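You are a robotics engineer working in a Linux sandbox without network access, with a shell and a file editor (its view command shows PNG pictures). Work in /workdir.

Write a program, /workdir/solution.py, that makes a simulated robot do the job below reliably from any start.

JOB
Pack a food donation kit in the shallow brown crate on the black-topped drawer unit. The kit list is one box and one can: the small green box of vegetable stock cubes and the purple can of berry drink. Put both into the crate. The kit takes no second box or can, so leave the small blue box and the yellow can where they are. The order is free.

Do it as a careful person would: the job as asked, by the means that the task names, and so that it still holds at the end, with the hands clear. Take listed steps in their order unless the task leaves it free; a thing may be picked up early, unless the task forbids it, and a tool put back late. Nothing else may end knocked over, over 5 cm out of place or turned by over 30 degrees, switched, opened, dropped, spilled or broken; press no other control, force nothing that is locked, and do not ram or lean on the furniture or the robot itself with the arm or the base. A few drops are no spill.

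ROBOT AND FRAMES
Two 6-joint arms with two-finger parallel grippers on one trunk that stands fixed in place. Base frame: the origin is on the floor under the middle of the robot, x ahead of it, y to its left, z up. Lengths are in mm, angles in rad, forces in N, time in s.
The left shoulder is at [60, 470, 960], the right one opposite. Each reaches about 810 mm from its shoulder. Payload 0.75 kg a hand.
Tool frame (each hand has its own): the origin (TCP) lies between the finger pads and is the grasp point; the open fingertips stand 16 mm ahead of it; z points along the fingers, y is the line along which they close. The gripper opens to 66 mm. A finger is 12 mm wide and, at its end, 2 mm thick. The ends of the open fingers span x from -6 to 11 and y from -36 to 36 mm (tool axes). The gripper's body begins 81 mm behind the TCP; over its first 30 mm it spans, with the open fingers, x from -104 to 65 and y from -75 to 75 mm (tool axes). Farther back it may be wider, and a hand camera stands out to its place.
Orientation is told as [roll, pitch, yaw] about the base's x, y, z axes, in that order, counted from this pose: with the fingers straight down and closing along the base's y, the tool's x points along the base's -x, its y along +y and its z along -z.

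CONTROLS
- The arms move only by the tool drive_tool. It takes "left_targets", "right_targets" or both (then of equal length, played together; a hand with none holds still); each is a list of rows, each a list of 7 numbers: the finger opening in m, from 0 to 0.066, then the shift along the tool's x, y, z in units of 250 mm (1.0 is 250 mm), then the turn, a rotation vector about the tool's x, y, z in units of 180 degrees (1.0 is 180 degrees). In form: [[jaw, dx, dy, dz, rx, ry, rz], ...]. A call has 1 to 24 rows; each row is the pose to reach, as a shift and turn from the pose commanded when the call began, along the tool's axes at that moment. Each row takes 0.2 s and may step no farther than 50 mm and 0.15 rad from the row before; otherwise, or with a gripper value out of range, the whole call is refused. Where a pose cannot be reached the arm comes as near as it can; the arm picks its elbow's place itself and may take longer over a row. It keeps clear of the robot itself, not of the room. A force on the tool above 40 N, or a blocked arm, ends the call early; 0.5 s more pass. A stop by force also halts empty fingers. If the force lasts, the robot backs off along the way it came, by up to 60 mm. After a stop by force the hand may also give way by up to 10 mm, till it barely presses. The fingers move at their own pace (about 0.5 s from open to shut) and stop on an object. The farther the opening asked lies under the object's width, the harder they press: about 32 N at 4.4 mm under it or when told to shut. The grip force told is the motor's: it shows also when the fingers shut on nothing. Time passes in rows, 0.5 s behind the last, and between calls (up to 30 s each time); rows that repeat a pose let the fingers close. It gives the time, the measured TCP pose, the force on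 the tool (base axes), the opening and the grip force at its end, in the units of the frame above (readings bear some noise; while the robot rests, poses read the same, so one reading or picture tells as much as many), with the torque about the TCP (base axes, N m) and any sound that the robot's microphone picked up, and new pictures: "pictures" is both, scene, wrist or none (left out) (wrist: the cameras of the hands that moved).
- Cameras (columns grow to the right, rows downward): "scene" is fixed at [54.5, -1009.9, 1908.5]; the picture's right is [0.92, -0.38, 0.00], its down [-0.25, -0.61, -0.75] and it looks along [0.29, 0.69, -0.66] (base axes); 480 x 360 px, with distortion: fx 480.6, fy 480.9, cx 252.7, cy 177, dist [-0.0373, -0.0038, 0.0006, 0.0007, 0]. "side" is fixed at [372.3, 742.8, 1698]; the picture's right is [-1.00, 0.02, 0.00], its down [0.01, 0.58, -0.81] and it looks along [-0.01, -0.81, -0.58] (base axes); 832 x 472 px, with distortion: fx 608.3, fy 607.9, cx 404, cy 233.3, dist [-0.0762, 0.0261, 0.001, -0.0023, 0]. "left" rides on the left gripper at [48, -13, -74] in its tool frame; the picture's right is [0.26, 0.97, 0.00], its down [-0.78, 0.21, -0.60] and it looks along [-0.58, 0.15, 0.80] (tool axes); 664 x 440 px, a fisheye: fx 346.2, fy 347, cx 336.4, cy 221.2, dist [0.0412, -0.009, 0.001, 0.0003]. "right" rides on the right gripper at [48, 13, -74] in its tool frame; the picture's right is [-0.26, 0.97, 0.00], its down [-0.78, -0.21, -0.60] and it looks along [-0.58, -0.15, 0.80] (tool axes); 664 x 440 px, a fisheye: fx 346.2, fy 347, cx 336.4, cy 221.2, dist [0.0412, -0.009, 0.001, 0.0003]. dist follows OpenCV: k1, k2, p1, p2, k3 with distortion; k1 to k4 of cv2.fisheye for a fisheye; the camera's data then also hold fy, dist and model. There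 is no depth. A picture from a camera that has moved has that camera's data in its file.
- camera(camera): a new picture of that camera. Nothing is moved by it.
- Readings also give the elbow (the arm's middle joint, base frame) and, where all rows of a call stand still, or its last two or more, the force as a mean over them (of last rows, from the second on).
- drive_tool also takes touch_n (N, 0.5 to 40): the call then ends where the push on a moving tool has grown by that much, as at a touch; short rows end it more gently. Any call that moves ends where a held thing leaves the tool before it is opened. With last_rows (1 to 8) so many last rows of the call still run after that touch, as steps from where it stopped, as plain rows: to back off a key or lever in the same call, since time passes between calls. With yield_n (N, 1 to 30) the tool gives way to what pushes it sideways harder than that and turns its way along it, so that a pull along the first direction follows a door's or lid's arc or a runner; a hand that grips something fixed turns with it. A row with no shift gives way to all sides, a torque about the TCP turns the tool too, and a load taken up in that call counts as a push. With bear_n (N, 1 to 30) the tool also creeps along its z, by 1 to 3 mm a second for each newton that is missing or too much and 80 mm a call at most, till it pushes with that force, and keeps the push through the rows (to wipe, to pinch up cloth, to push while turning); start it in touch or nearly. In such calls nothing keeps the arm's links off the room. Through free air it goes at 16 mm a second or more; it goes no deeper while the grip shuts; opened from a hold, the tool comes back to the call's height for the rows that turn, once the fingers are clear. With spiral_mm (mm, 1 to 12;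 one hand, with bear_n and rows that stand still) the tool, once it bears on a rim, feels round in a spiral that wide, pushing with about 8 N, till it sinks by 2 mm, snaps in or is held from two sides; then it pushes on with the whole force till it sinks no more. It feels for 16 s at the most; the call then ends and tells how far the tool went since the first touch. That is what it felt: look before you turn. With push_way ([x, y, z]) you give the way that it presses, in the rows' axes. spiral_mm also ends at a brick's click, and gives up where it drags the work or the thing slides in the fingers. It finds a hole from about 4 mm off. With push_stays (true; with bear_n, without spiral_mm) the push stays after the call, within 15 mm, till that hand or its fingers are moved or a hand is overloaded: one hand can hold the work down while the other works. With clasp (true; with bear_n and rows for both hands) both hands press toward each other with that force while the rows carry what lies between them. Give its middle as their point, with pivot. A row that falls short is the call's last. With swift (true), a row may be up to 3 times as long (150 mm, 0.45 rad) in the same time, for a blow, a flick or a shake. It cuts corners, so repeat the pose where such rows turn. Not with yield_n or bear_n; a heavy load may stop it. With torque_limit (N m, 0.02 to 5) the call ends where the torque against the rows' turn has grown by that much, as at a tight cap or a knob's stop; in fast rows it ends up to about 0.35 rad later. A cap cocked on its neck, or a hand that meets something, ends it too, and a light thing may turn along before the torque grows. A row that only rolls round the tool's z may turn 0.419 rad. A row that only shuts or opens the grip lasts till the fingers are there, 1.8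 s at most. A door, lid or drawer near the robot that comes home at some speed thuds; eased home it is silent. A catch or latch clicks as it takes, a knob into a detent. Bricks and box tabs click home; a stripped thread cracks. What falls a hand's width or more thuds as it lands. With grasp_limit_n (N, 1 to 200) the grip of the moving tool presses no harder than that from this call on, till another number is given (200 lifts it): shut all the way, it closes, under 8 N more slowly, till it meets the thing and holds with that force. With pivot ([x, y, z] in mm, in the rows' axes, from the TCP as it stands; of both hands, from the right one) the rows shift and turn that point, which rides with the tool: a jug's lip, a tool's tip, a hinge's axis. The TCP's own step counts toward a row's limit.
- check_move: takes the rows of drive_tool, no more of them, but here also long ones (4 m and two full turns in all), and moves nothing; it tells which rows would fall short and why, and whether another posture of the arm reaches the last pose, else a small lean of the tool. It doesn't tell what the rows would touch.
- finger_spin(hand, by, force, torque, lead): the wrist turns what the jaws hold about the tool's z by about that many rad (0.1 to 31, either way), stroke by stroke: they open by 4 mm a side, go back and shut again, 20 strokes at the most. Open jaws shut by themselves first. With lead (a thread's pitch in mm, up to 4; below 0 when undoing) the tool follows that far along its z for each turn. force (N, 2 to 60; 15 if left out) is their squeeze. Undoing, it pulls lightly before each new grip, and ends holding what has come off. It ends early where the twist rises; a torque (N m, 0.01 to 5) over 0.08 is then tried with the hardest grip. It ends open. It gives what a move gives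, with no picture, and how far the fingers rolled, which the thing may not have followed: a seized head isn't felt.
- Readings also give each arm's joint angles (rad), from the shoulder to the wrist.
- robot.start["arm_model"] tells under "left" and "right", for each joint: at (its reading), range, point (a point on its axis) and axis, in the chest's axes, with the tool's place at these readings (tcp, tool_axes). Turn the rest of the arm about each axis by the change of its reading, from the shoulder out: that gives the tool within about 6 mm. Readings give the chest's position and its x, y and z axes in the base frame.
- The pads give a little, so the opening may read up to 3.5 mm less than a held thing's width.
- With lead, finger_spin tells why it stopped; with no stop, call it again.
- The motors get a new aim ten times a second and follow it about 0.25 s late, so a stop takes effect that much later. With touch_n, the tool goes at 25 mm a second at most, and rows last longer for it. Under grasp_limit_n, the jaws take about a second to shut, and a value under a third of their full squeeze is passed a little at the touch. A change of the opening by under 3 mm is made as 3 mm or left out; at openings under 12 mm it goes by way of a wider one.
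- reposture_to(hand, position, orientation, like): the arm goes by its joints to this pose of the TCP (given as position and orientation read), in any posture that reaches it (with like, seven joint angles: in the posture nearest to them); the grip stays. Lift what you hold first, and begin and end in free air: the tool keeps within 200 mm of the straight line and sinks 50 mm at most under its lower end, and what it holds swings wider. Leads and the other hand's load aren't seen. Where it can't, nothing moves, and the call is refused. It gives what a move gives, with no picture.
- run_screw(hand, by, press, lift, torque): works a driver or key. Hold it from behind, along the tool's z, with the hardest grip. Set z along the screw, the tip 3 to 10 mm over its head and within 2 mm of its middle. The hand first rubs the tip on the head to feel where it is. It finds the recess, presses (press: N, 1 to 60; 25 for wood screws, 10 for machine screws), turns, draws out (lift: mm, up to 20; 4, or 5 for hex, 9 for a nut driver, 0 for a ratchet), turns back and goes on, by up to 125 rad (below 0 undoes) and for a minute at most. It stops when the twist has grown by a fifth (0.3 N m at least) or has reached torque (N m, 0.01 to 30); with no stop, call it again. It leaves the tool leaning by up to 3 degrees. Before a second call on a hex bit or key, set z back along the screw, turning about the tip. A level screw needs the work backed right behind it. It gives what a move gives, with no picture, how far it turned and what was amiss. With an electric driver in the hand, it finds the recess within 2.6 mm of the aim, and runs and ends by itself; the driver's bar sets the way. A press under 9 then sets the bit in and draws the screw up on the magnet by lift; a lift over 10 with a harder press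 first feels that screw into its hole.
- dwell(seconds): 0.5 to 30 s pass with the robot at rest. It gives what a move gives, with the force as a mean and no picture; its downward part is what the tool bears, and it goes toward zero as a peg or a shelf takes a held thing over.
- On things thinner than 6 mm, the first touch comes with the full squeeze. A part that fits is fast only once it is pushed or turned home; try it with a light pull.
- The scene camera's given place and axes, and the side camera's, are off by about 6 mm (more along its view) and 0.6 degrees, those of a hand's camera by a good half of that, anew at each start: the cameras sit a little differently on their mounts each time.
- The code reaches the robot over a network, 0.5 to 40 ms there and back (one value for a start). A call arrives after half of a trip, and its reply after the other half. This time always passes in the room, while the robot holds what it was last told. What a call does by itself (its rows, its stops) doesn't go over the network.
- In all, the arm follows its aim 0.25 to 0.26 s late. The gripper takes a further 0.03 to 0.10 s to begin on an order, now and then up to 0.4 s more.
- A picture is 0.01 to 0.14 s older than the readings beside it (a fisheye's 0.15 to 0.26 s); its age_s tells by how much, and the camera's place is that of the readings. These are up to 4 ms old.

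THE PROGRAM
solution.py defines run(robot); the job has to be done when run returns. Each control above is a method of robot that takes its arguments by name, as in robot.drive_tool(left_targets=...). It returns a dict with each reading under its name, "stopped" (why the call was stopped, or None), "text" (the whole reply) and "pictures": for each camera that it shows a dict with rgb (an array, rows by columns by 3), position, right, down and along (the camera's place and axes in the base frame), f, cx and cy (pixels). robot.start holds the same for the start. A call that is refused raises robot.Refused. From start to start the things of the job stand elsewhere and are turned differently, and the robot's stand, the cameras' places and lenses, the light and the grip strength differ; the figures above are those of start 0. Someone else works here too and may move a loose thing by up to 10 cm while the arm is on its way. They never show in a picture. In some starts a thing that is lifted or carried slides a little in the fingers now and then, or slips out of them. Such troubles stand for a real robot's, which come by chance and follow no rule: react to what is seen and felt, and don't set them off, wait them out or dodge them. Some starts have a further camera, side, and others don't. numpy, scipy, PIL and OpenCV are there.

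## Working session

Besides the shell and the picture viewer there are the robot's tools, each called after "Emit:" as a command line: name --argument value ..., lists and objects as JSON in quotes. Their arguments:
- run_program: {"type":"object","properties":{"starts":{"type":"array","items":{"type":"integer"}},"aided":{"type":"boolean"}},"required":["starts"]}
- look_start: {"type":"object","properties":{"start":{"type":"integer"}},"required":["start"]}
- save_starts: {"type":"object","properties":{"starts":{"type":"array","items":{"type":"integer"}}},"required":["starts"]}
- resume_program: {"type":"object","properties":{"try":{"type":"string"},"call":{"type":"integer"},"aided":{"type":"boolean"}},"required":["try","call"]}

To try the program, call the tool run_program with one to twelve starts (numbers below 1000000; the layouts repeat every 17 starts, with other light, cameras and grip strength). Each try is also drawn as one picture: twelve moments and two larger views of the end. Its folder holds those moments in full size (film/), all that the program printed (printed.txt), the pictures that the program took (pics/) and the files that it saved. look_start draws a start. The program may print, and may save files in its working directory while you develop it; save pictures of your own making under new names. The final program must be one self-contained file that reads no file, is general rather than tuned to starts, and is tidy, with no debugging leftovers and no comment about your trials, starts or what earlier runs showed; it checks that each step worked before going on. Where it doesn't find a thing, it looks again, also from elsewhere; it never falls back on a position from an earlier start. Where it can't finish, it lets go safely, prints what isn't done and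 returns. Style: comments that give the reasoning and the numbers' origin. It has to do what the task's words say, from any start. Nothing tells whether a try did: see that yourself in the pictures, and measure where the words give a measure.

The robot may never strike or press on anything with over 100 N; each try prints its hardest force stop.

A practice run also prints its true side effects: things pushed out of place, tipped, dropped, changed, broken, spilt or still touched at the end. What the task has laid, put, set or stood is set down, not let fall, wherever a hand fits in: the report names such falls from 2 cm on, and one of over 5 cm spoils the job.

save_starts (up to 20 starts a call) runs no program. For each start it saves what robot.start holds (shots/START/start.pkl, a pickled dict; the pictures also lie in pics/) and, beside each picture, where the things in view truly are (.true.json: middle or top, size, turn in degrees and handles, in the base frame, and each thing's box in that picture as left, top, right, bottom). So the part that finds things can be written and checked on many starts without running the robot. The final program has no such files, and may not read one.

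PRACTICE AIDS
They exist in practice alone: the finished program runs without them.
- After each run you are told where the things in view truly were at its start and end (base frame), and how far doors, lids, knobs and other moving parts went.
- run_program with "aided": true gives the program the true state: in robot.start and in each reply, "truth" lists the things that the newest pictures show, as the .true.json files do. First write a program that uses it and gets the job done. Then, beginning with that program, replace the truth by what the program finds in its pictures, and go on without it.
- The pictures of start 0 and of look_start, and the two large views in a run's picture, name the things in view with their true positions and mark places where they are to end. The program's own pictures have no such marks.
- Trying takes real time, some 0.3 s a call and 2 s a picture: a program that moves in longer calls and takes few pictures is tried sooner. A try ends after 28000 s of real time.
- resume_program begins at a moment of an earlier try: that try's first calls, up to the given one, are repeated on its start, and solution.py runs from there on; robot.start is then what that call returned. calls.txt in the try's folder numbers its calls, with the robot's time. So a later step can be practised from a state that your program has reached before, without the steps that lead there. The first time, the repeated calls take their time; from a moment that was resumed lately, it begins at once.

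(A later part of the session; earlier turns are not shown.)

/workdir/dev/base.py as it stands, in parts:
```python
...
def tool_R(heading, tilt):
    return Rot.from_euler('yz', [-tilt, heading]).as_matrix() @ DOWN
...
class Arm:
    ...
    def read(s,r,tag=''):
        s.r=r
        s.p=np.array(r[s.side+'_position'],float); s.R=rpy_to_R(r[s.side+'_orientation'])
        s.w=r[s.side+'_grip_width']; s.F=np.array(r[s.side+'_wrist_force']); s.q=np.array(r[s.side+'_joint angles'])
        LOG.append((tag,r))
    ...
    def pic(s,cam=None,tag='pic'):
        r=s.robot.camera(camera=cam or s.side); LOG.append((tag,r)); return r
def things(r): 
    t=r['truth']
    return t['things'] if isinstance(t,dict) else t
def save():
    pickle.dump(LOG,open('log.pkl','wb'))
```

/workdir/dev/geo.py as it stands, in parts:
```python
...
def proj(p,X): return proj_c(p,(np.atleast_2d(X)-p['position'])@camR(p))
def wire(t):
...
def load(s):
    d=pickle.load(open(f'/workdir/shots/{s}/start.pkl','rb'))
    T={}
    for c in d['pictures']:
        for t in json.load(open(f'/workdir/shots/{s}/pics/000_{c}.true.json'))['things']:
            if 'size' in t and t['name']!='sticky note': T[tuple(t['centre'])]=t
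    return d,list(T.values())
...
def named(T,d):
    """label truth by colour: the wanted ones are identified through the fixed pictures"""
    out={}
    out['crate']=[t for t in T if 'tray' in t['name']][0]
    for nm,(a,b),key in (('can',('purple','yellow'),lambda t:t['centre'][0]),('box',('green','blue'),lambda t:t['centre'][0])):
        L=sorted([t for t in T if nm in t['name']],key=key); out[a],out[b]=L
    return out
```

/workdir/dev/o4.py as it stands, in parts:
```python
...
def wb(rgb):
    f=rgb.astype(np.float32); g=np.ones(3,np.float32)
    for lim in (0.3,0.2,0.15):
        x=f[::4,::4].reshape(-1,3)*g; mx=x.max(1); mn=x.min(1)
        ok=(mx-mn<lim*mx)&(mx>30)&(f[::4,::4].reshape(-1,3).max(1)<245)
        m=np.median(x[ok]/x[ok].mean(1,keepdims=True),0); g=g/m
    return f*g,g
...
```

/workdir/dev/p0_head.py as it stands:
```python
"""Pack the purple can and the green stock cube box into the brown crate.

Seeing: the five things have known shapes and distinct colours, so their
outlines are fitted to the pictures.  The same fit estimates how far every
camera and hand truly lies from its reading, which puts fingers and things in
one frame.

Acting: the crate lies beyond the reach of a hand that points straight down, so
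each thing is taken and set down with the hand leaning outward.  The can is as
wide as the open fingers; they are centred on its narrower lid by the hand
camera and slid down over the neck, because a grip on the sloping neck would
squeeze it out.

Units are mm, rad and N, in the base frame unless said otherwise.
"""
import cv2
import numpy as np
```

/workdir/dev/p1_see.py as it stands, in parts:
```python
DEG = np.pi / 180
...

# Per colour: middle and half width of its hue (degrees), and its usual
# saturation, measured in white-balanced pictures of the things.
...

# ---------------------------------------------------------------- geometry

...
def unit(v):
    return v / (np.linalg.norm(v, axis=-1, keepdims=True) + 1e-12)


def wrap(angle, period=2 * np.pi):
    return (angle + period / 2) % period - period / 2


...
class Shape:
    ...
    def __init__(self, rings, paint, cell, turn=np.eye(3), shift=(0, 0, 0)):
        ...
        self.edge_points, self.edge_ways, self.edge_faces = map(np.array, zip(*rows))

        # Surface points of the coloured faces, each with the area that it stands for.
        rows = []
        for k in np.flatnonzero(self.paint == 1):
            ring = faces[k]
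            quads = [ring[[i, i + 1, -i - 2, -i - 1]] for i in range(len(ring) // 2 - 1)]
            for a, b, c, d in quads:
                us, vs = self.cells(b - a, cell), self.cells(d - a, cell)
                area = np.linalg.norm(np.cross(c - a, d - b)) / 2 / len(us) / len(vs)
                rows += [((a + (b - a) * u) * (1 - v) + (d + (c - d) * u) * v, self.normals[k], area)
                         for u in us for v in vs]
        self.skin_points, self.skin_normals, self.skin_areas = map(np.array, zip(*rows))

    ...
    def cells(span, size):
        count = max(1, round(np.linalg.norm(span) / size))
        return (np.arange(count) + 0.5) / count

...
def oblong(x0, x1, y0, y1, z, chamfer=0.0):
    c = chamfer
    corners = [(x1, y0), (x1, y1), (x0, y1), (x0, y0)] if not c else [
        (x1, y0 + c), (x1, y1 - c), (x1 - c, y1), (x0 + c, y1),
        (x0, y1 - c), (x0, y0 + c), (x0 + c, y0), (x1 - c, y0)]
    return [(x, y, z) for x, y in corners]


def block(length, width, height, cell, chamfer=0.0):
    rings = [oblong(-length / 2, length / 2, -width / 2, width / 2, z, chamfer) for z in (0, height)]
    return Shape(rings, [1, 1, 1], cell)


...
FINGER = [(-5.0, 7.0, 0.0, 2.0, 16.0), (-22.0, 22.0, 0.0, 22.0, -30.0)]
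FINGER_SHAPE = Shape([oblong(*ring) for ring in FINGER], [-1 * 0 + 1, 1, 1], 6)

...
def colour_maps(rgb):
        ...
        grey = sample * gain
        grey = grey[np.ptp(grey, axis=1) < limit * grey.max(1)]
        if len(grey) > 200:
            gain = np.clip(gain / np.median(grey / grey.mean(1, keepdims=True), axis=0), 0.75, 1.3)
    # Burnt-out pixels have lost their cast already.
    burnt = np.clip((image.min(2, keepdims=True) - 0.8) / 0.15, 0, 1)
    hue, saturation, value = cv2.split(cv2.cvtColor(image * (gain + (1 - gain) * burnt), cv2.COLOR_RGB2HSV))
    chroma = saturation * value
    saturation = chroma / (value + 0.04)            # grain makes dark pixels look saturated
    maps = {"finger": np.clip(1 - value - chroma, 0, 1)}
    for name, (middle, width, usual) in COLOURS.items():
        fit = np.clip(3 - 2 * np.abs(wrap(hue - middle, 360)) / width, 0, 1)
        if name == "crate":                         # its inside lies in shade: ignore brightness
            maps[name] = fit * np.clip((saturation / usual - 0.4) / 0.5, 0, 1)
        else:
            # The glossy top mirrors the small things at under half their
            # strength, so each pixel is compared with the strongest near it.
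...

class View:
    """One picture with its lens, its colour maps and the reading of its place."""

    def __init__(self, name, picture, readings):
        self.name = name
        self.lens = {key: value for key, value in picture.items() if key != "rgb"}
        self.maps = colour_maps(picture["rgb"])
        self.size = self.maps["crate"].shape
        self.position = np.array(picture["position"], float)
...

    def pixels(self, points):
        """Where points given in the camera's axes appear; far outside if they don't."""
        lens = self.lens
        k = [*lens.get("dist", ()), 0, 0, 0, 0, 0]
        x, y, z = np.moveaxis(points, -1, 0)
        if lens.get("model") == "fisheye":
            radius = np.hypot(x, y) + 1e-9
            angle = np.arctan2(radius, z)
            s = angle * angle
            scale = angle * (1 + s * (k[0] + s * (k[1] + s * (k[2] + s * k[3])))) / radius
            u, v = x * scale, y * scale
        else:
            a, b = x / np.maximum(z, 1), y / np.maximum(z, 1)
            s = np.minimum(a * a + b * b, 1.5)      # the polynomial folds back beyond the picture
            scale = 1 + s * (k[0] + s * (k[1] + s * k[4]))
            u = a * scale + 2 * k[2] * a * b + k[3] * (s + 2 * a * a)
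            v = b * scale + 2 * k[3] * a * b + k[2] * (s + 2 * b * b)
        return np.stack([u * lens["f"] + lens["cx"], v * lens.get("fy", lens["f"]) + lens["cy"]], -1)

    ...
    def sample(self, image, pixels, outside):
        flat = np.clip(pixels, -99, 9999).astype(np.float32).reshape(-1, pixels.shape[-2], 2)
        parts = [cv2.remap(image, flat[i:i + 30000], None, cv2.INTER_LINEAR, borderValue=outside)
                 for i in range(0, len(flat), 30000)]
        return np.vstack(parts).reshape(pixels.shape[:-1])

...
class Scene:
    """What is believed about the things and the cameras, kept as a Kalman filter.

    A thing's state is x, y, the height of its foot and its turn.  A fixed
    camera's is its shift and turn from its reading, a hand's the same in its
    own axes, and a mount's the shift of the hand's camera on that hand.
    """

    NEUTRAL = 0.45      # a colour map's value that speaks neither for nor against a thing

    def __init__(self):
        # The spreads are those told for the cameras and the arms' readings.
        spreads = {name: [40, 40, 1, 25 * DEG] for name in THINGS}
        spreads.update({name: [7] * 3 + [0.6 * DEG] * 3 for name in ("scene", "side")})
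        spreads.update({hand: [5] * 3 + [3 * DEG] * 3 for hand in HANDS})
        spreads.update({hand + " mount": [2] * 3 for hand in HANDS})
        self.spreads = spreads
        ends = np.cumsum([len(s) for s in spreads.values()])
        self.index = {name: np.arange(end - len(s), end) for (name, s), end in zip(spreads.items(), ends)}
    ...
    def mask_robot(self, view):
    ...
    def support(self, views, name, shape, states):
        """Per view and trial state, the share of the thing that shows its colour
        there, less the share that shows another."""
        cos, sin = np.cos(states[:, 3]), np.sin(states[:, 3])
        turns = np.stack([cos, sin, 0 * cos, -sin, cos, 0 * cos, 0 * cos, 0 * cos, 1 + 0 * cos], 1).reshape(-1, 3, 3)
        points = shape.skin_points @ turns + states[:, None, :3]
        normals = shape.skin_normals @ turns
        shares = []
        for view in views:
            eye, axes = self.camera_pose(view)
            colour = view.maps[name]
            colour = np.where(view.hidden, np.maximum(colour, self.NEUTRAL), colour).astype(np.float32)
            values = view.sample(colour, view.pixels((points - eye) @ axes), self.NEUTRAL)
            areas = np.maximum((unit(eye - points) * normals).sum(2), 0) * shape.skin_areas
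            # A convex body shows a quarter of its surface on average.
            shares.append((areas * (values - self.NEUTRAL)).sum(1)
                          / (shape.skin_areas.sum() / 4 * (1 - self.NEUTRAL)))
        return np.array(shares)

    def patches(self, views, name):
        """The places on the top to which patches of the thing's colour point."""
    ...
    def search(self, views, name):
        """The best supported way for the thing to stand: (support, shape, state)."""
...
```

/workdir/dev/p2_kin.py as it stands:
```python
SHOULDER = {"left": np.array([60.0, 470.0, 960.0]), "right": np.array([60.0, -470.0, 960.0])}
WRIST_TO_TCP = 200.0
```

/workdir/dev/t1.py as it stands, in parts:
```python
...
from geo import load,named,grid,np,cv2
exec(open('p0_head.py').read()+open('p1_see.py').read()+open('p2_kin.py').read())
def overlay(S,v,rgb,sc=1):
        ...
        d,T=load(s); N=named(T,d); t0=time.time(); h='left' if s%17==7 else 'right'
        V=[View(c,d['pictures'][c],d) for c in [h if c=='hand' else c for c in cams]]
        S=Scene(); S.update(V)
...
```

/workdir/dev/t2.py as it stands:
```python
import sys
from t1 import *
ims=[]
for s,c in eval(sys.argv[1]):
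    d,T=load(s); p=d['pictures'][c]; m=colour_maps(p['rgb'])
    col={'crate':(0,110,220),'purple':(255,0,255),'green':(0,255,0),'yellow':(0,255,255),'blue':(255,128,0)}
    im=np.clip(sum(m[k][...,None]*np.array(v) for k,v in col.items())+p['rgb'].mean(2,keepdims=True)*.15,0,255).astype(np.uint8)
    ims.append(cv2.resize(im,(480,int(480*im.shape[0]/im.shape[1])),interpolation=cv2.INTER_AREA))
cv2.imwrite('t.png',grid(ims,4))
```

View /workdir/dev/t.png

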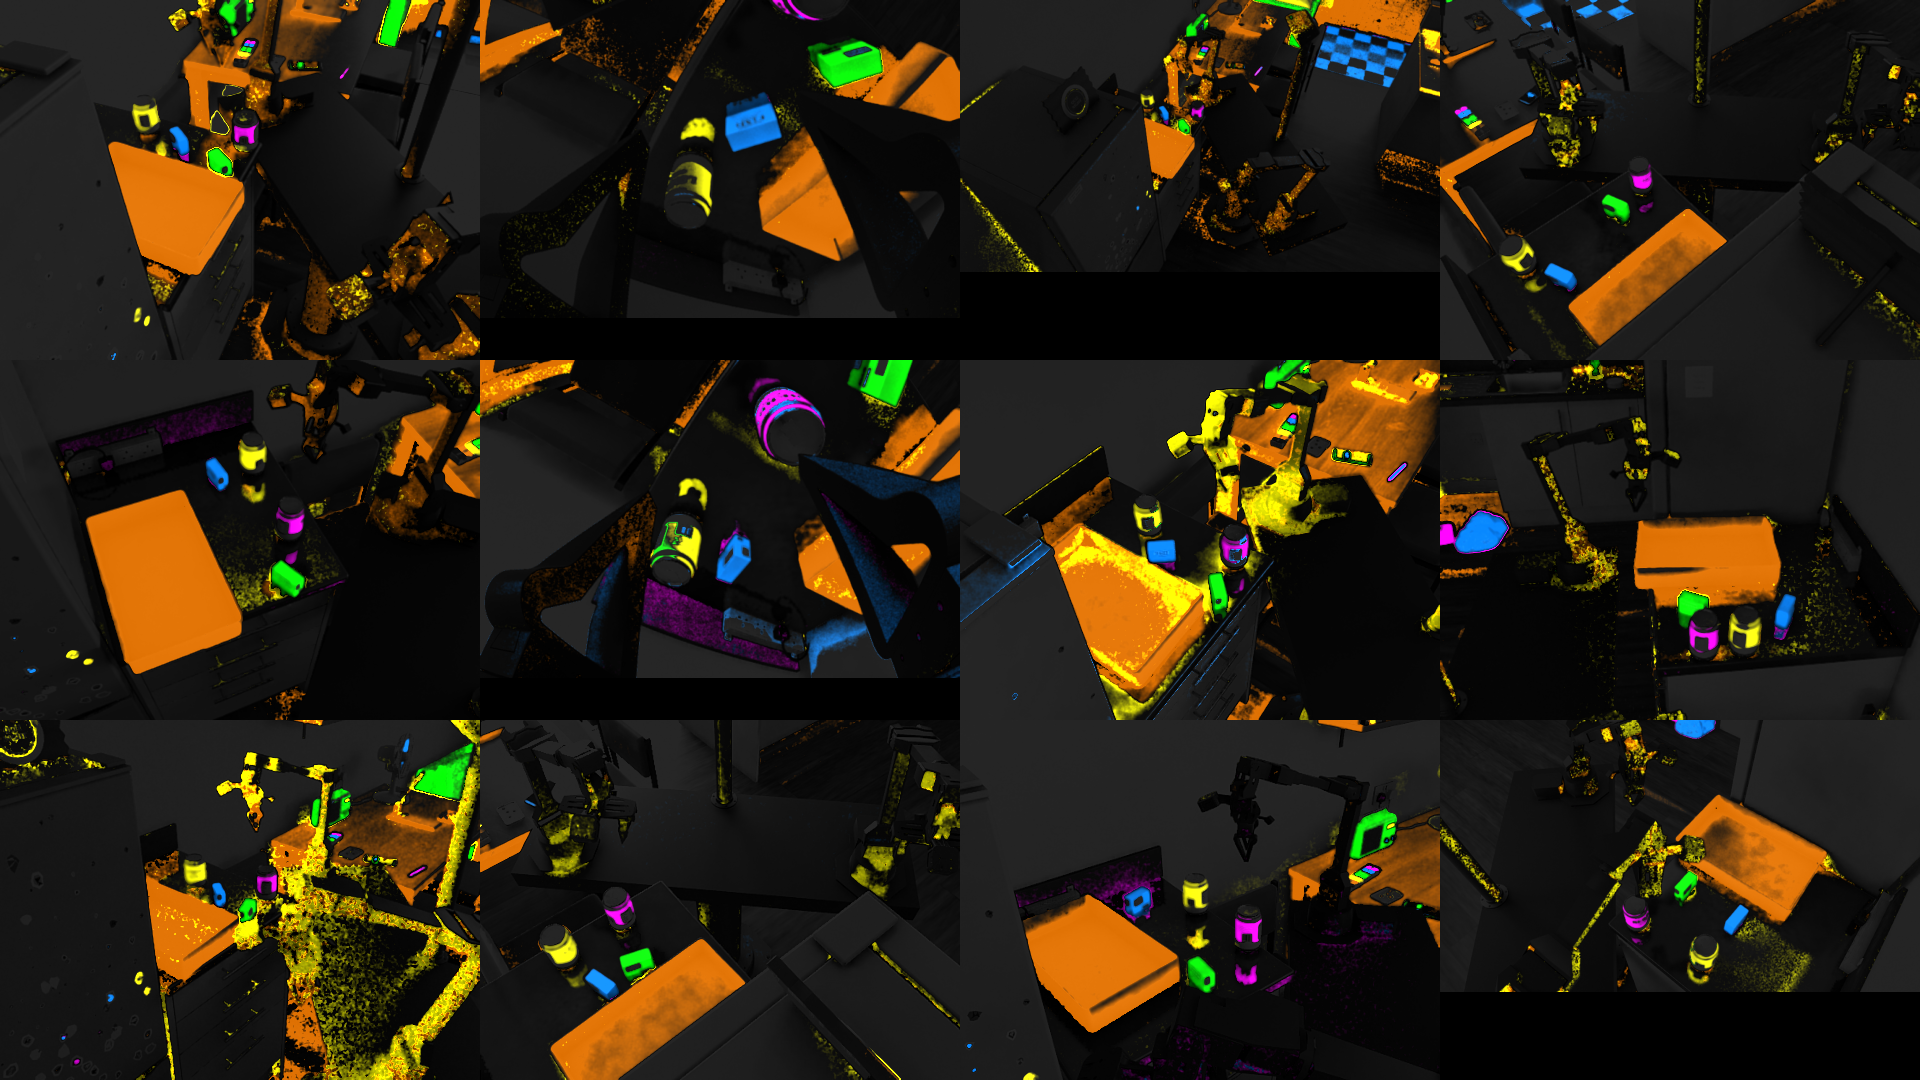

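```bash
cd /workdir/dev; cat > o6.py <<'E'
from geo import *
exec(open('o4.py').read().split('S={}')[0].split('*\n',1)[1])
S={}
for s in range(57):
    d,T=load(s); N=named(T,d)
    for c in ('scene','side','left' if s%17==7 else 'right'):
        p=d['pictures'][c]; f,g=wb(p['rgb'])
        hsv=cv2.cvtColor(cv2.GaussianBlur(f,(0,0),.8)/255,cv2.COLOR_RGB2HSV)
        white=np.percentile(hsv[...,2],95); mean=hsv[...,2].mean()
        for n,t in N.items():
          for refl in (0,1):
            m=np.zeros(f.shape[:2],np.uint8); W=np.vstack(wire(t))
            if refl: W=W[W[:,2]>0]; W[:,2]=2*905-W[:,2]
            P=proj(p,W); cv2.fillConvexPoly(m,cv2.convexHull(P.astype(np.int32)),1)
            if refl:
                m2=0*m; cv2.fillConvexPoly(m2,cv2.convexHull(proj(p,np.vstack(wire(t))).astype(np.int32)),1); m[cv2.dilate(m2,np.ones((11,11) if c in('scene','side') else (41,41)))>0]=0
            else: m=cv2.erode(m,np.ones((5,5)))
            x=hsv[m>0]
            lo,hi={'crate':(15,45),'purple':(240,310),'green':(95,170),'blue':(195,235),'yellow':(35,75)}[n]
            x=x[(x[:,1]>.15)&(x[:,0]>lo)&(x[:,0]<hi)]
            if len(x)>max(15,0.2*m.sum()):
                ch=np.percentile(x[:,1]*x[:,2],65); S.setdefault((n,c in('scene','side'),refl),[]).append([ch,ch/white,np.percentile(x[:,2],65)/white,np.percentile(x[:,1],65)])
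np.set_printoptions(precision=2)
for k,v in sorted(S.items()):
    v=np.array(v); q=[2,10,50,90,98]; print(k,len(v),'C',np.percentile(v[:,0],q),'C/w',np.percentile(v[:,1],q),'V/w',np.percentile(v[:,2],q),'S',np.percentile(v[:,3],q))
E
python3 o6.py; cat > t3.py <<'E'
from t1 import *
d,T=load(5); N=named(T,d); V=[View(c,d['pictures'][c],d) for c in ('scene','right','side')]
S=Scene()
for v in V: S.mask_robot(v)
print(S.patches(V,'crate'),N['crate']['centre']); sc,sh,st=S.search(V,'crate'); print(sc,st,st[3]/DEG)
t=N['crate']; print(S.support(V,'crate',sh,np.array([st,[*t['centre'][:2],905,t['yaw']*DEG]])).round(2).tolist())
E
python3 t3.py
```

```text
('blue', False, 0) 53 C [0.27 0.28 0.33 0.4  0.43] C/w [0.29 0.31 0.35 0.42 0.44] V/w [0.54 0.58 0.7  0.9  0.94] S [0.43 0.47 0.52 0.57 0.61]
('blue', False, 1) 10 C [0.06 0.07 0.09 0.17 0.18] C/w [0.06 0.07 0.09 0.16 0.2 ] V/w [0.24 0.25 0.35 0.46 0.48] S [0.18 0.18 0.32 0.52 0.53]
('blue', True, 0) 112 C [0.17 0.2  0.26 0.31 0.37] C/w [0.18 0.22 0.28 0.33 0.38] V/w [0.35 0.44 0.53 0.69 0.81] S [0.45 0.47 0.56 0.66 0.76]
('blue', True, 1) 23 C [0.04 0.06 0.09 0.1  0.12] C/w [0.05 0.06 0.09 0.11 0.13] V/w [0.11 0.15 0.19 0.24 0.25] S [0.28 0.34 0.52 0.58 0.67]
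('crate', False, 0) 57 C [0.22 0.24 0.27 0.32 0.36] C/w [0.24 0.26 0.29 0.32 0.33] V/w [0.33 0.37 0.43 0.55 0.59] S [0.59 0.62 0.7  0.79 0.8 ]
('crate', False, 1) 20 C [0.03 0.04 0.08 0.12 0.15] C/w [0.03 0.05 0.09 0.13 0.15] V/w [0.18 0.2  0.26 0.32 0.39] S [0.16 0.19 0.33 0.59 0.65]
('crate', True, 0) 114 C [0.19 0.21 0.24 0.28 0.31] C/w [0.22 0.23 0.27 0.3  0.32] V/w [0.3  0.32 0.37 0.46 0.52] S [0.59 0.68 0.79 0.85 0.89]
('crate', True, 1) 78 C [0.05 0.06 0.1  0.12 0.14] C/w [0.06 0.07 0.11 0.13 0.16] V/w [0.12 0.16 0.2  0.26 0.36] S [0.3  0.35 0.62 0.8  0.84]
('green', False, 0) 54 C [0.17 0.18 0.21 0.25 0.27] C/w [0.19 0.2  0.23 0.26 0.27] V/w [0.48 0.5  0.63 0.75 0.83] S [0.33 0.34 0.37 0.42 0.5 ]
('green', True, 0) 114 C [0.13 0.15 0.18 0.21 0.22] C/w [0.15 0.17 0.19 0.22 0.23] V/w [0.31 0.4  0.5  0.62 0.71] S [0.33 0.36 0.42 0.59 0.73]
('green', True, 1) 41 C [0.04 0.04 0.07 0.09 0.1 ] C/w [0.04 0.05 0.07 0.09 0.11] V/w [0.08 0.12 0.19 0.23 0.24] S [0.26 0.35 0.44 0.54 0.58]
('purple', False, 0) 23 C [0.12 0.15 0.3  0.38 0.41] C/w [0.15 0.16 0.33 0.39 0.41] V/w [0.41 0.46 0.86 0.97 1.01] S [0.27 0.33 0.42 0.52 0.58]
('purple', False, 1) 5 C [0.05 0.05 0.07 0.09 0.1 ] C/w [0.05 0.05 0.08 0.09 0.09] V/w [0.21 0.22 0.32 0.4  0.41] S [0.23 0.24 0.24 0.29 0.3 ]
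('purple', True, 0) 112 C [0.14 0.16 0.2  0.27 0.3 ] C/w [0.15 0.18 0.22 0.29 0.32] V/w [0.36 0.43 0.57 0.77 0.82] S [0.33 0.36 0.44 0.58 0.63]
('purple', True, 1) 46 C [0.04 0.04 0.06 0.08 0.09] C/w [0.04 0.05 0.07 0.09 0.09] V/w [0.12 0.16 0.21 0.26 0.27] S [0.23 0.25 0.36 0.46 0.5 ]
('yellow', False, 0) 44 C [0.14 0.23 0.33 0.42 0.45] C/w [0.15 0.24 0.36 0.45 0.47] V/w [0.69 0.83 0.92 1.   1.03] S [0.26 0.32 0.43 0.55 0.59]
('yellow', False, 1) 48 C [0.08 0.11 0.16 0.21 0.23] C/w [0.09 0.11 0.17 0.23 0.24] V/w [0.26 0.31 0.41 0.52 0.59] S [0.28 0.3  0.41 0.59 0.64]
('yellow', True, 0) 113 C [0.15 0.29 0.37 0.45 0.47] C/w [0.16 0.31 0.41 0.48 0.51] V/w [0.48 0.65 0.83 0.99 1.03] S [0.35 0.37 0.53 0.63 0.68]
('yellow', True, 1) 91 C [0.07 0.09 0.12 0.18 0.21] C/w [0.07 0.09 0.14 0.19 0.23] V/w [0.18 0.25 0.33 0.41 0.45] S [0.26 0.31 0.49 0.63 0.77]
[array([573.6,  43.2]), array([410.5, -14.7]), array([ 635.3, -162.8]), array([ 182.4, -523.8]), array([534.9,  43.9]), array([ 131.2, -584.9])] [574.0, 25.0, 940.0]
1.893058653050749 [553.6   3.2 905.   -0.1] -7.499999999999999
[[0.98, 1.1], [0.2, 0.17], [0.71, 0.22]]
```

```bash
cd /workdir/dev; python3 - <<'E'
s=open('p1_see.py').read()
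a=s.index('# Per colour: middle'); b=s.index('# ---------------------------------------------------------------- geometry')
s=s[:a]+'''# Per colour: middle and half width of its hue (degrees), its usual saturation
# and its usual chroma, measured in white-balanced pictures.  The glossy top
# mirrors each thing in the same hue, but with a third of the chroma.
COLOURS = {"crate": (29, 9, 0.65, 0.20), "purple": (270, 26, 0.40, 0.20), "green": (131, 24, 0.38, 0.18),
           "yellow": (51, 11, 0.42, 0.34), "blue": (216, 12, 0.52, 0.26)}


'''+s[b:]
a=s.index('    saturation = chroma / (value + 0.04)'); b=s.index('class View:')
s=s[:a]+'''    maps = {"finger": np.clip(1 - value - chroma, 0, 1),
            "pale": np.clip((value - 2 * chroma - 0.25) / 0.15, 0, 1)}
    for name, (middle, width, usual_saturation, usual_chroma) in COLOURS.items():
        fit = np.clip(3 - 2 * np.abs(wrap(hue - middle, 360)) / width, 0, 1)
        fit *= np.clip((saturation / usual_saturation - 0.3) / 0.3, 0, 1)
        maps[name] = fit * np.minimum(chroma / usual_chroma, 1.0 if name == "crate" else 1.6)
    return maps


'''+s[b:]
s=s.replace('''    NEUTRAL = 0.45      # a colour map's value that speaks neither for nor against a thing

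''','')
a=s.index('            colour = view.maps[name]\n'); b=s.index('        return np.array(shares)')
s=s[:a]+'''            values = view.sample(view.votes(name), view.pixels((points - eye) @ axes), 0)
            areas = np.maximum((unit(eye - points) * normals).sum(2), 0) * shape.skin_areas
            # A convex body shows a quarter of its surface on average.
            shares.append((areas * values).sum(1) / (shape.skin_areas.sum() / 4))
'''+s[b:]
s=s.replace('''    def pixels(self, points):''','''    def votes(self, name):
        """Per pixel, from 1 where it has the thing's colour to -0.7 where it hasn't.
        Pale pixels say little: they may be a label, or the fridge in the way."""
        colour = np.clip((self.maps[name] - 0.35) / 0.4, 0, 1)
        against = 0.7 * (1 - 0.85 * self.maps["pale"]) * (1 - self.hidden)
        return (colour - against * (1 - colour)).astype(np.float32)

    def pixels(self, points):''')
open('p1_see.py','w').write(s)
E
OMP_NUM_THREADS=1 python3 t1.py scene,hand,side "range(17)" | cut -c1-100;  python3 t2.py "[(1,'scene'),(1,'right'),(5,'side'),(4,'scene'),(5,'scene'),(5,'right'),(6,'scene'),(7,'scene'),(10,'scene'),(9,'side'),(13,'scene'),(46,'side')]"
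```

```text
 0 c:   3  -5   0d(2.5) p:   1  -4(1.0) g:   1  -6  -1d(1.9) y:   2  -5(1.9) b:   1  -7   1d(2.2) [-
 1 c: -36 -16 -53d(1.8) p:  -1  -2(0.5) g:   1  -2   2d(1.3) y:  -1  -8(1.2) b:  -2  -5  -1d(2.2) [ 
 2 c:   4  -4  -0d(2.6) p:   3  -5(1.2) g:   2  -4   1d(1.6) y:   3  -4(1.4) b:   2  -5   0d(2.3) [ 
 3 c:   6  -9  -0d(2.5) p:   3  -6(0.7) g:   3  -6  -0d(2.6) y:   5  -9(1.7) b:   6  -8   0d(2.3) [-
 4 c:  -1   2  -0d(1.8) p:  -4   1(1.1) g:  -3   1  -0d(2.2) y:  -4  -1(0.8) b:  -3   0  -1d(2.1) [-
 5 c:  -3  -5 -57d(1.9) p:   7  23!!(0.2) g:   4  -0   0d(1.8) y:   4  -3(1.5) b:   4  -2  -0d(1.9) 
 6 c:   2   0   0d(2.4) p:   0   1(0.6) g:   0   1  -0d(2.2) y:   1  -1(0.9) b:   0   0   0d(1.7) [ 
 7 c:  -1  -7   0d(3.1) p:  -4 -22(0.9) g:  -0  -9  -2d(1.7) y:  -6 -19(0.6) b:  -2  -8   3d(1.5) [1
 8 c:   5  -2  -0d(3.0) p:   3  -2(0.5) g:   2  -2   1d(2.0) y:   3  -3(1.4) b:   3  -3  -0d(2.0) [ 
 9 c: -54 -24 -41d(1.9) p: -10  20!!(0.4) g:  -7  -4  -3d(1.6) y:  -7  -7(0.9) b:   3 -26 -85d(0.6) 
10 c:   3   7   0d(2.1) p:   2   6(0.6) g:   1   6  -0d(1.9) y:   3   5(1.9) b:   1   6  -2d(1.7) [-
11 c:   2  -2   0d(2.3) p:  -0  -2(0.8) g:   1  -1  -1d(2.2) y:   1  -3(2.1) b:   1  -1  -1d(2.3) [ 
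12 c:   4   4   0d(2.5) p:   2   1(0.9) g:   2   4   2d(1.7) y:   0   4(1.0) b:   3   4   1d(2.4) [-
13 c:  18  -0 -50d(1.8) p:   1  -4(0.9) g:  -0  -3   2d(2.4) y:   3  -5(1.5) b:   2  -4   1d(2.4) [0
14 c:  -2  -3   0d(2.0) p:  -1  -4(1.0) g:  -2  -5  -0d(2.1) y:  -1  -5(1.5) b:  -1  -4   2d(1.8) [ 
15 c:   4  -6   1d(2.6) p:  -1  -6(1.6) g:  -1  -4   1d(2.3) y:   3  -6(2.2) b:   1  -4   1d(1.4) [1
16 c:  -5 -18 -30d(2.0) p:   6  30!!(0.8) g:  -1   6  -0d(2.2) y:  -1   4(2.1) b:  -1   5  -1d(2.0) 
```

View /workdir/dev/t.png

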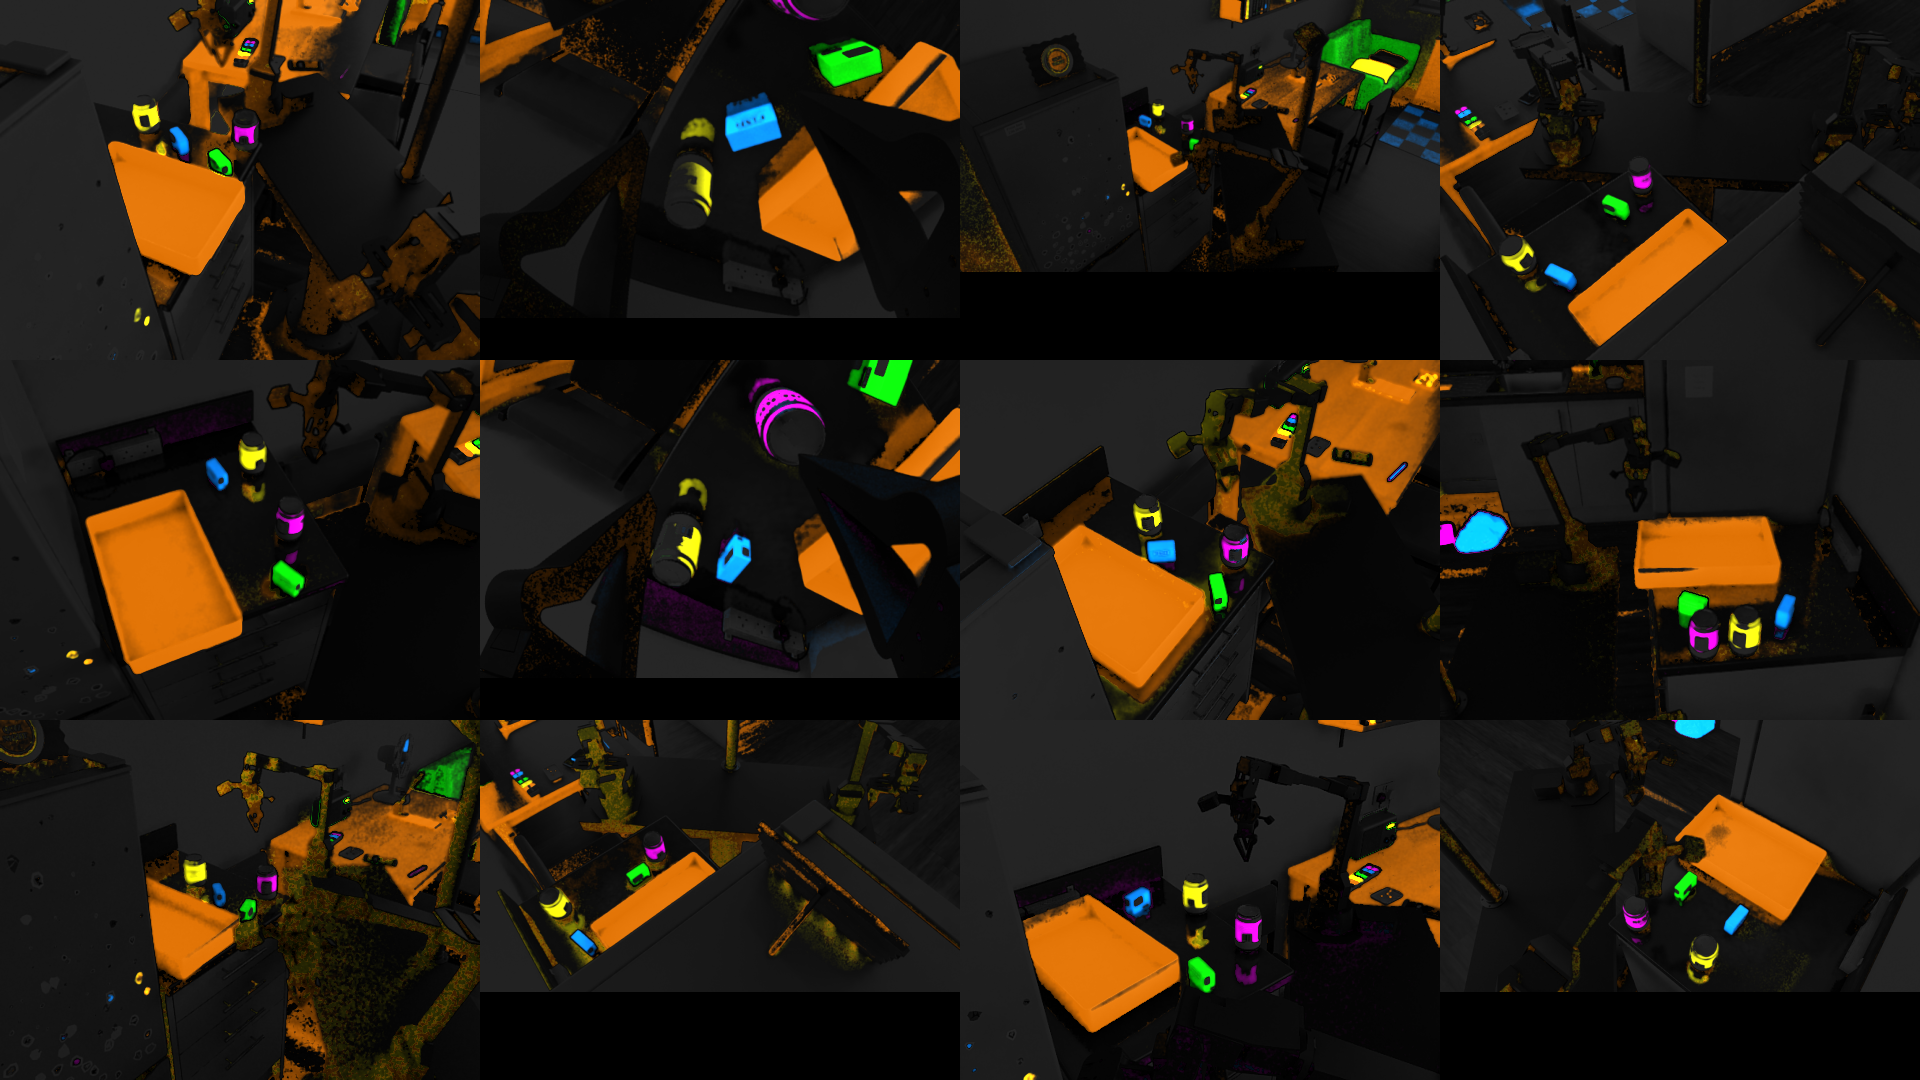

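```bash
cd /workdir/dev; python3 - <<'E'
s=open('p1_see.py').read()
a=s.index('                us, vs = self.cells'); b=s.index('        self.skin_points, self')
s=s[:a]+'''                us, vs = self.cells((b - a + c - d) / 2, cell), self.cells((d - a + c - b) / 2, cell)
                for u, v in itertools.product(us, vs):
                    near, far = a + (b - a) * u, d + (c - d) * u
                    area = np.linalg.norm(np.cross(far - near, (b - a) * (1 - v) + (c - d) * v))
                    rows.append((near + (far - near) * v, self.normals[k], area / len(us) / len(vs)))
'''+s[b:]
s=s.replace('''        (x1, y0 + c), (x1, y1 - c), (x1 - c, y1), (x0 + c, y1),
        (x0, y1 - c), (x0, y0 + c), (x0 + c, y0), (x1 - c, y0)]''','''        (x1 - c, y0), (x1, y0 + c), (x1, y1 - c), (x1 - c, y1),
        (x0 + c, y1), (x0, y1 - c), (x0, y0 + c), (x0 + c, y0)]''')
s=s.replace("[-1 * 0 + 1, 1, 1]","[1, 1, 1]")
open('p1_see.py','w').write(s)
s=open('p0_head.py').read().replace('import cv2','import itertools\n\nimport cv2'); open('p0_head.py','w').write(s)
E
export OMP_NUM_THREADS=1; python3 t1.py scene,hand "range(57)" | cut -c1-97 > a.txt & python3 t1.py scene,hand,side "range(57)" | cut -c1-97 > b.txt; wait
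cat > bad.py <<'E'
import sys,re
for l in open(sys.argv[1]):
    t=re.sub(r'\(.*?\)','',l[3:]); v=[abs(int(x)) for x in re.findall(r'-?\d+',t.split('[')[0])]
    if max(v)>16 or '--' in t or '!!' in t: print(l.rstrip())
E
python3 bad.py a.txt; echo; python3 bad.py b.txt
```

```text
 7 c:   1  -8   0d(2.0) p:  -3 -23(0.6) g:   0  -9  -2d(0.9) y:  -5 -17(0.3) b:  -2  -8   3d(0.7)
10 c:   2   3  -0d(1.0) p: -46 -48!!(0.0) g:   1   6  -1d(1.0) y:   2   4(1.1) b:  -0   5  -2d(0.
16 c:   3   4   1d(1.6) p: -14  26!!(0.3) g:  -0   3   1d(1.6) y:   4   1(1.4) b:   2   2  -0d(1.
20 c:   7  -1   0d(1.3) p:   6  -4(0.5) g:   5  -2   2d(1.7) y:  11  -1(1.5) b: -69 743 -73d(1.1)
21 c:  -4   5   0d(1.3) p:-------- g:  -7   6   0d(1.5) y:  -6  -0(1.1) b:  -8   4   0d(1.8) [-1.
22 c:  -3  -3   1d(1.3) p:   4  12!!(0.4) g:  -6  -5   1d(1.7) y:   1  10(0.8) b:  -1  -6   0d(1.
28 c:  -0  -7   0d(1.4) p:  -6 -24!!(0.6) g:  -2  -2  -2d(1.4) y:  -2  -4(1.4) b:  -2  -3  -0d(1.
29 c:   9   7   0d(1.5) p:   2 -14!!(0.2) g:  17  22   7d(1.1) y:   6   7(0.9) b:   8   8   1d(1.
30 c:  -1   1  -0d(1.9) p:-------- g:  -2   2   2d(0.9) y:  -3   1(0.7) b:  -5  -1  -3d(1.6) [1.
33 c:   3  11   1d(1.5) p:   1   8(0.6) g:   1   8   1d(2.0) y:-------- b:   2   9   0d(1.5) [ 2.
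36 c:   7  -6  -1d(1.8) p:  29  -5!!(0.1) g:   4  -5   1d(1.2) y:   6  -5(0.3) b:   4  -7  -0d(1.
37 c: 114 -24 -90d(0.8) p:   4 -10(0.3) g:   5 -11   1d(1.6) y:  11 -18(1.9) b:   8 -14  -1d(1.7)
38 c:  -2  -3   1d(1.2) p: -17  28!!(0.3) g:  -5   3  -0d(1.1) y:  -6  -5(0.9) b:  -6  -2   1d(1.
39 c:  -1  -4   0d(1.4) p:   6  13!!(0.3) g:  -4  -3  -0d(1.5) y:  -1  -7(1.0) b:  -2  -6  -0d(1.
41 c:   3  -1   0d(1.9) p:  -1 -17(0.2) g:   3  -3  -1d(1.6) y:  -2 -11(0.3) b:   0  -2   4d(0.7)
46 c:   1  -5   1d(1.1) p:-------- g:   2  -5   3d(1.1) y:   2  -4(1.1) b:   4  -4   1d(1.6) [ 1.
49 c: -23  -5   2d(0.7) p: -44 -11!!(0.4) g: -24 -10   3d(1.1) y: -14  -6(0.6) b: -18  -7   1d(1.
50 c:  -9  -1   0d(1.1) p:  -9 -10!!(0.4) g:  -8  28  -0d!!(1.0) y:  -4  40(0.8) b: -10  26 -80d(
54 c:  19 -16  -1d(1.6) p:-------- g:  21 -10  -3d(1.2) y:  16  -2(0.4) b:  26 -16   2d(1.7) [ 3.
55 c:  -7  -5   0d(1.4) p:  -6  47!!(0.1) g: -10   2  -1d!!(1.4) y: -11  -5(1.2) b: -10  -3   0d(

 7 c:  -0  -7   0d(3.0) p:  -4 -23(0.9) g:  -0  -9  -2d(1.7) y:  -6 -18(0.6) b:  -2  -8   3d(1.5)
```

```bash
cd /workdir; cat dev/base.py > solution.py; cat >> solution.py <<'E'
def run(robot):
    try: go(robot)
    finally: save()
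def go(robot):
    T=things(robot.start)
    cr=[t for t in T if 'tray' in t['name']][0]
    a=Arm(robot,'left' if cr['centre'][1]>250 else 'right')
    c=np.array(min([t for t in T if t['name']=='drink can'],key=lambda t:t['centre'][0])['centre']); c[2]=1020
    b=min([t for t in T if 'box' in t['name']],key=lambda t:t['centre'][0])
    up=np.array([0,0,1.])
    def polar(p): d=(np.array(p)-a.sh)[:2]; return np.hypot(*d),np.arctan2(d[1],d[0])
    def at(r,h,z): return np.array([a.sh[0]+r*np.cos(h),a.sh[1]+r*np.sin(h),z])
    def shot(p,R,tag,it=1,scene=False):
        a.go(p,R,it=it,tag=tag,hold=1); a.pic()
        if scene: a.pic('scene')
    r,h=polar(c); rc,hc=polar(cr['centre'])
    shot(at(max(r-90,250),h,1220),tool_R(h,np.radians(10)),'survey',scene=True)
    R=tool_R(h,np.radians(40)); u=np.array([np.cos(h),np.sin(h),0])
    shot(c-100*R[:,2]+20*up,R,'can100')
    shot(c-45*R[:,2]+20*up,R,'can45',2)
    shot(c+32*up-8*u,R,'can0',2)
    a.go(c+130*up,R)
    shot(at(min(rc-130,480),hc,1180),tool_R(hc,np.radians(25)),'crate1')
    shot(at(min(rc-60,660),hc,1085),tool_R(hc,np.radians(45)),'crate2',scene=True)
    shot(at(min(rc-50,680),hc,1020),tool_R(hc,np.radians(42)),'crate3')
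    a.go(at(min(rc-90,620),hc,1120),tool_R(hc,np.radians(45)))
    r,h=polar(b['centre']); hb=h+(np.radians(b['yaw'])-h+np.pi/2)%np.pi-np.pi/2
    R=tool_R(hb,np.radians(28))
    shot(np.array(b['centre'])-170*R[:,2],R,'box',scene=True)
E
```

```text
(no output)
```

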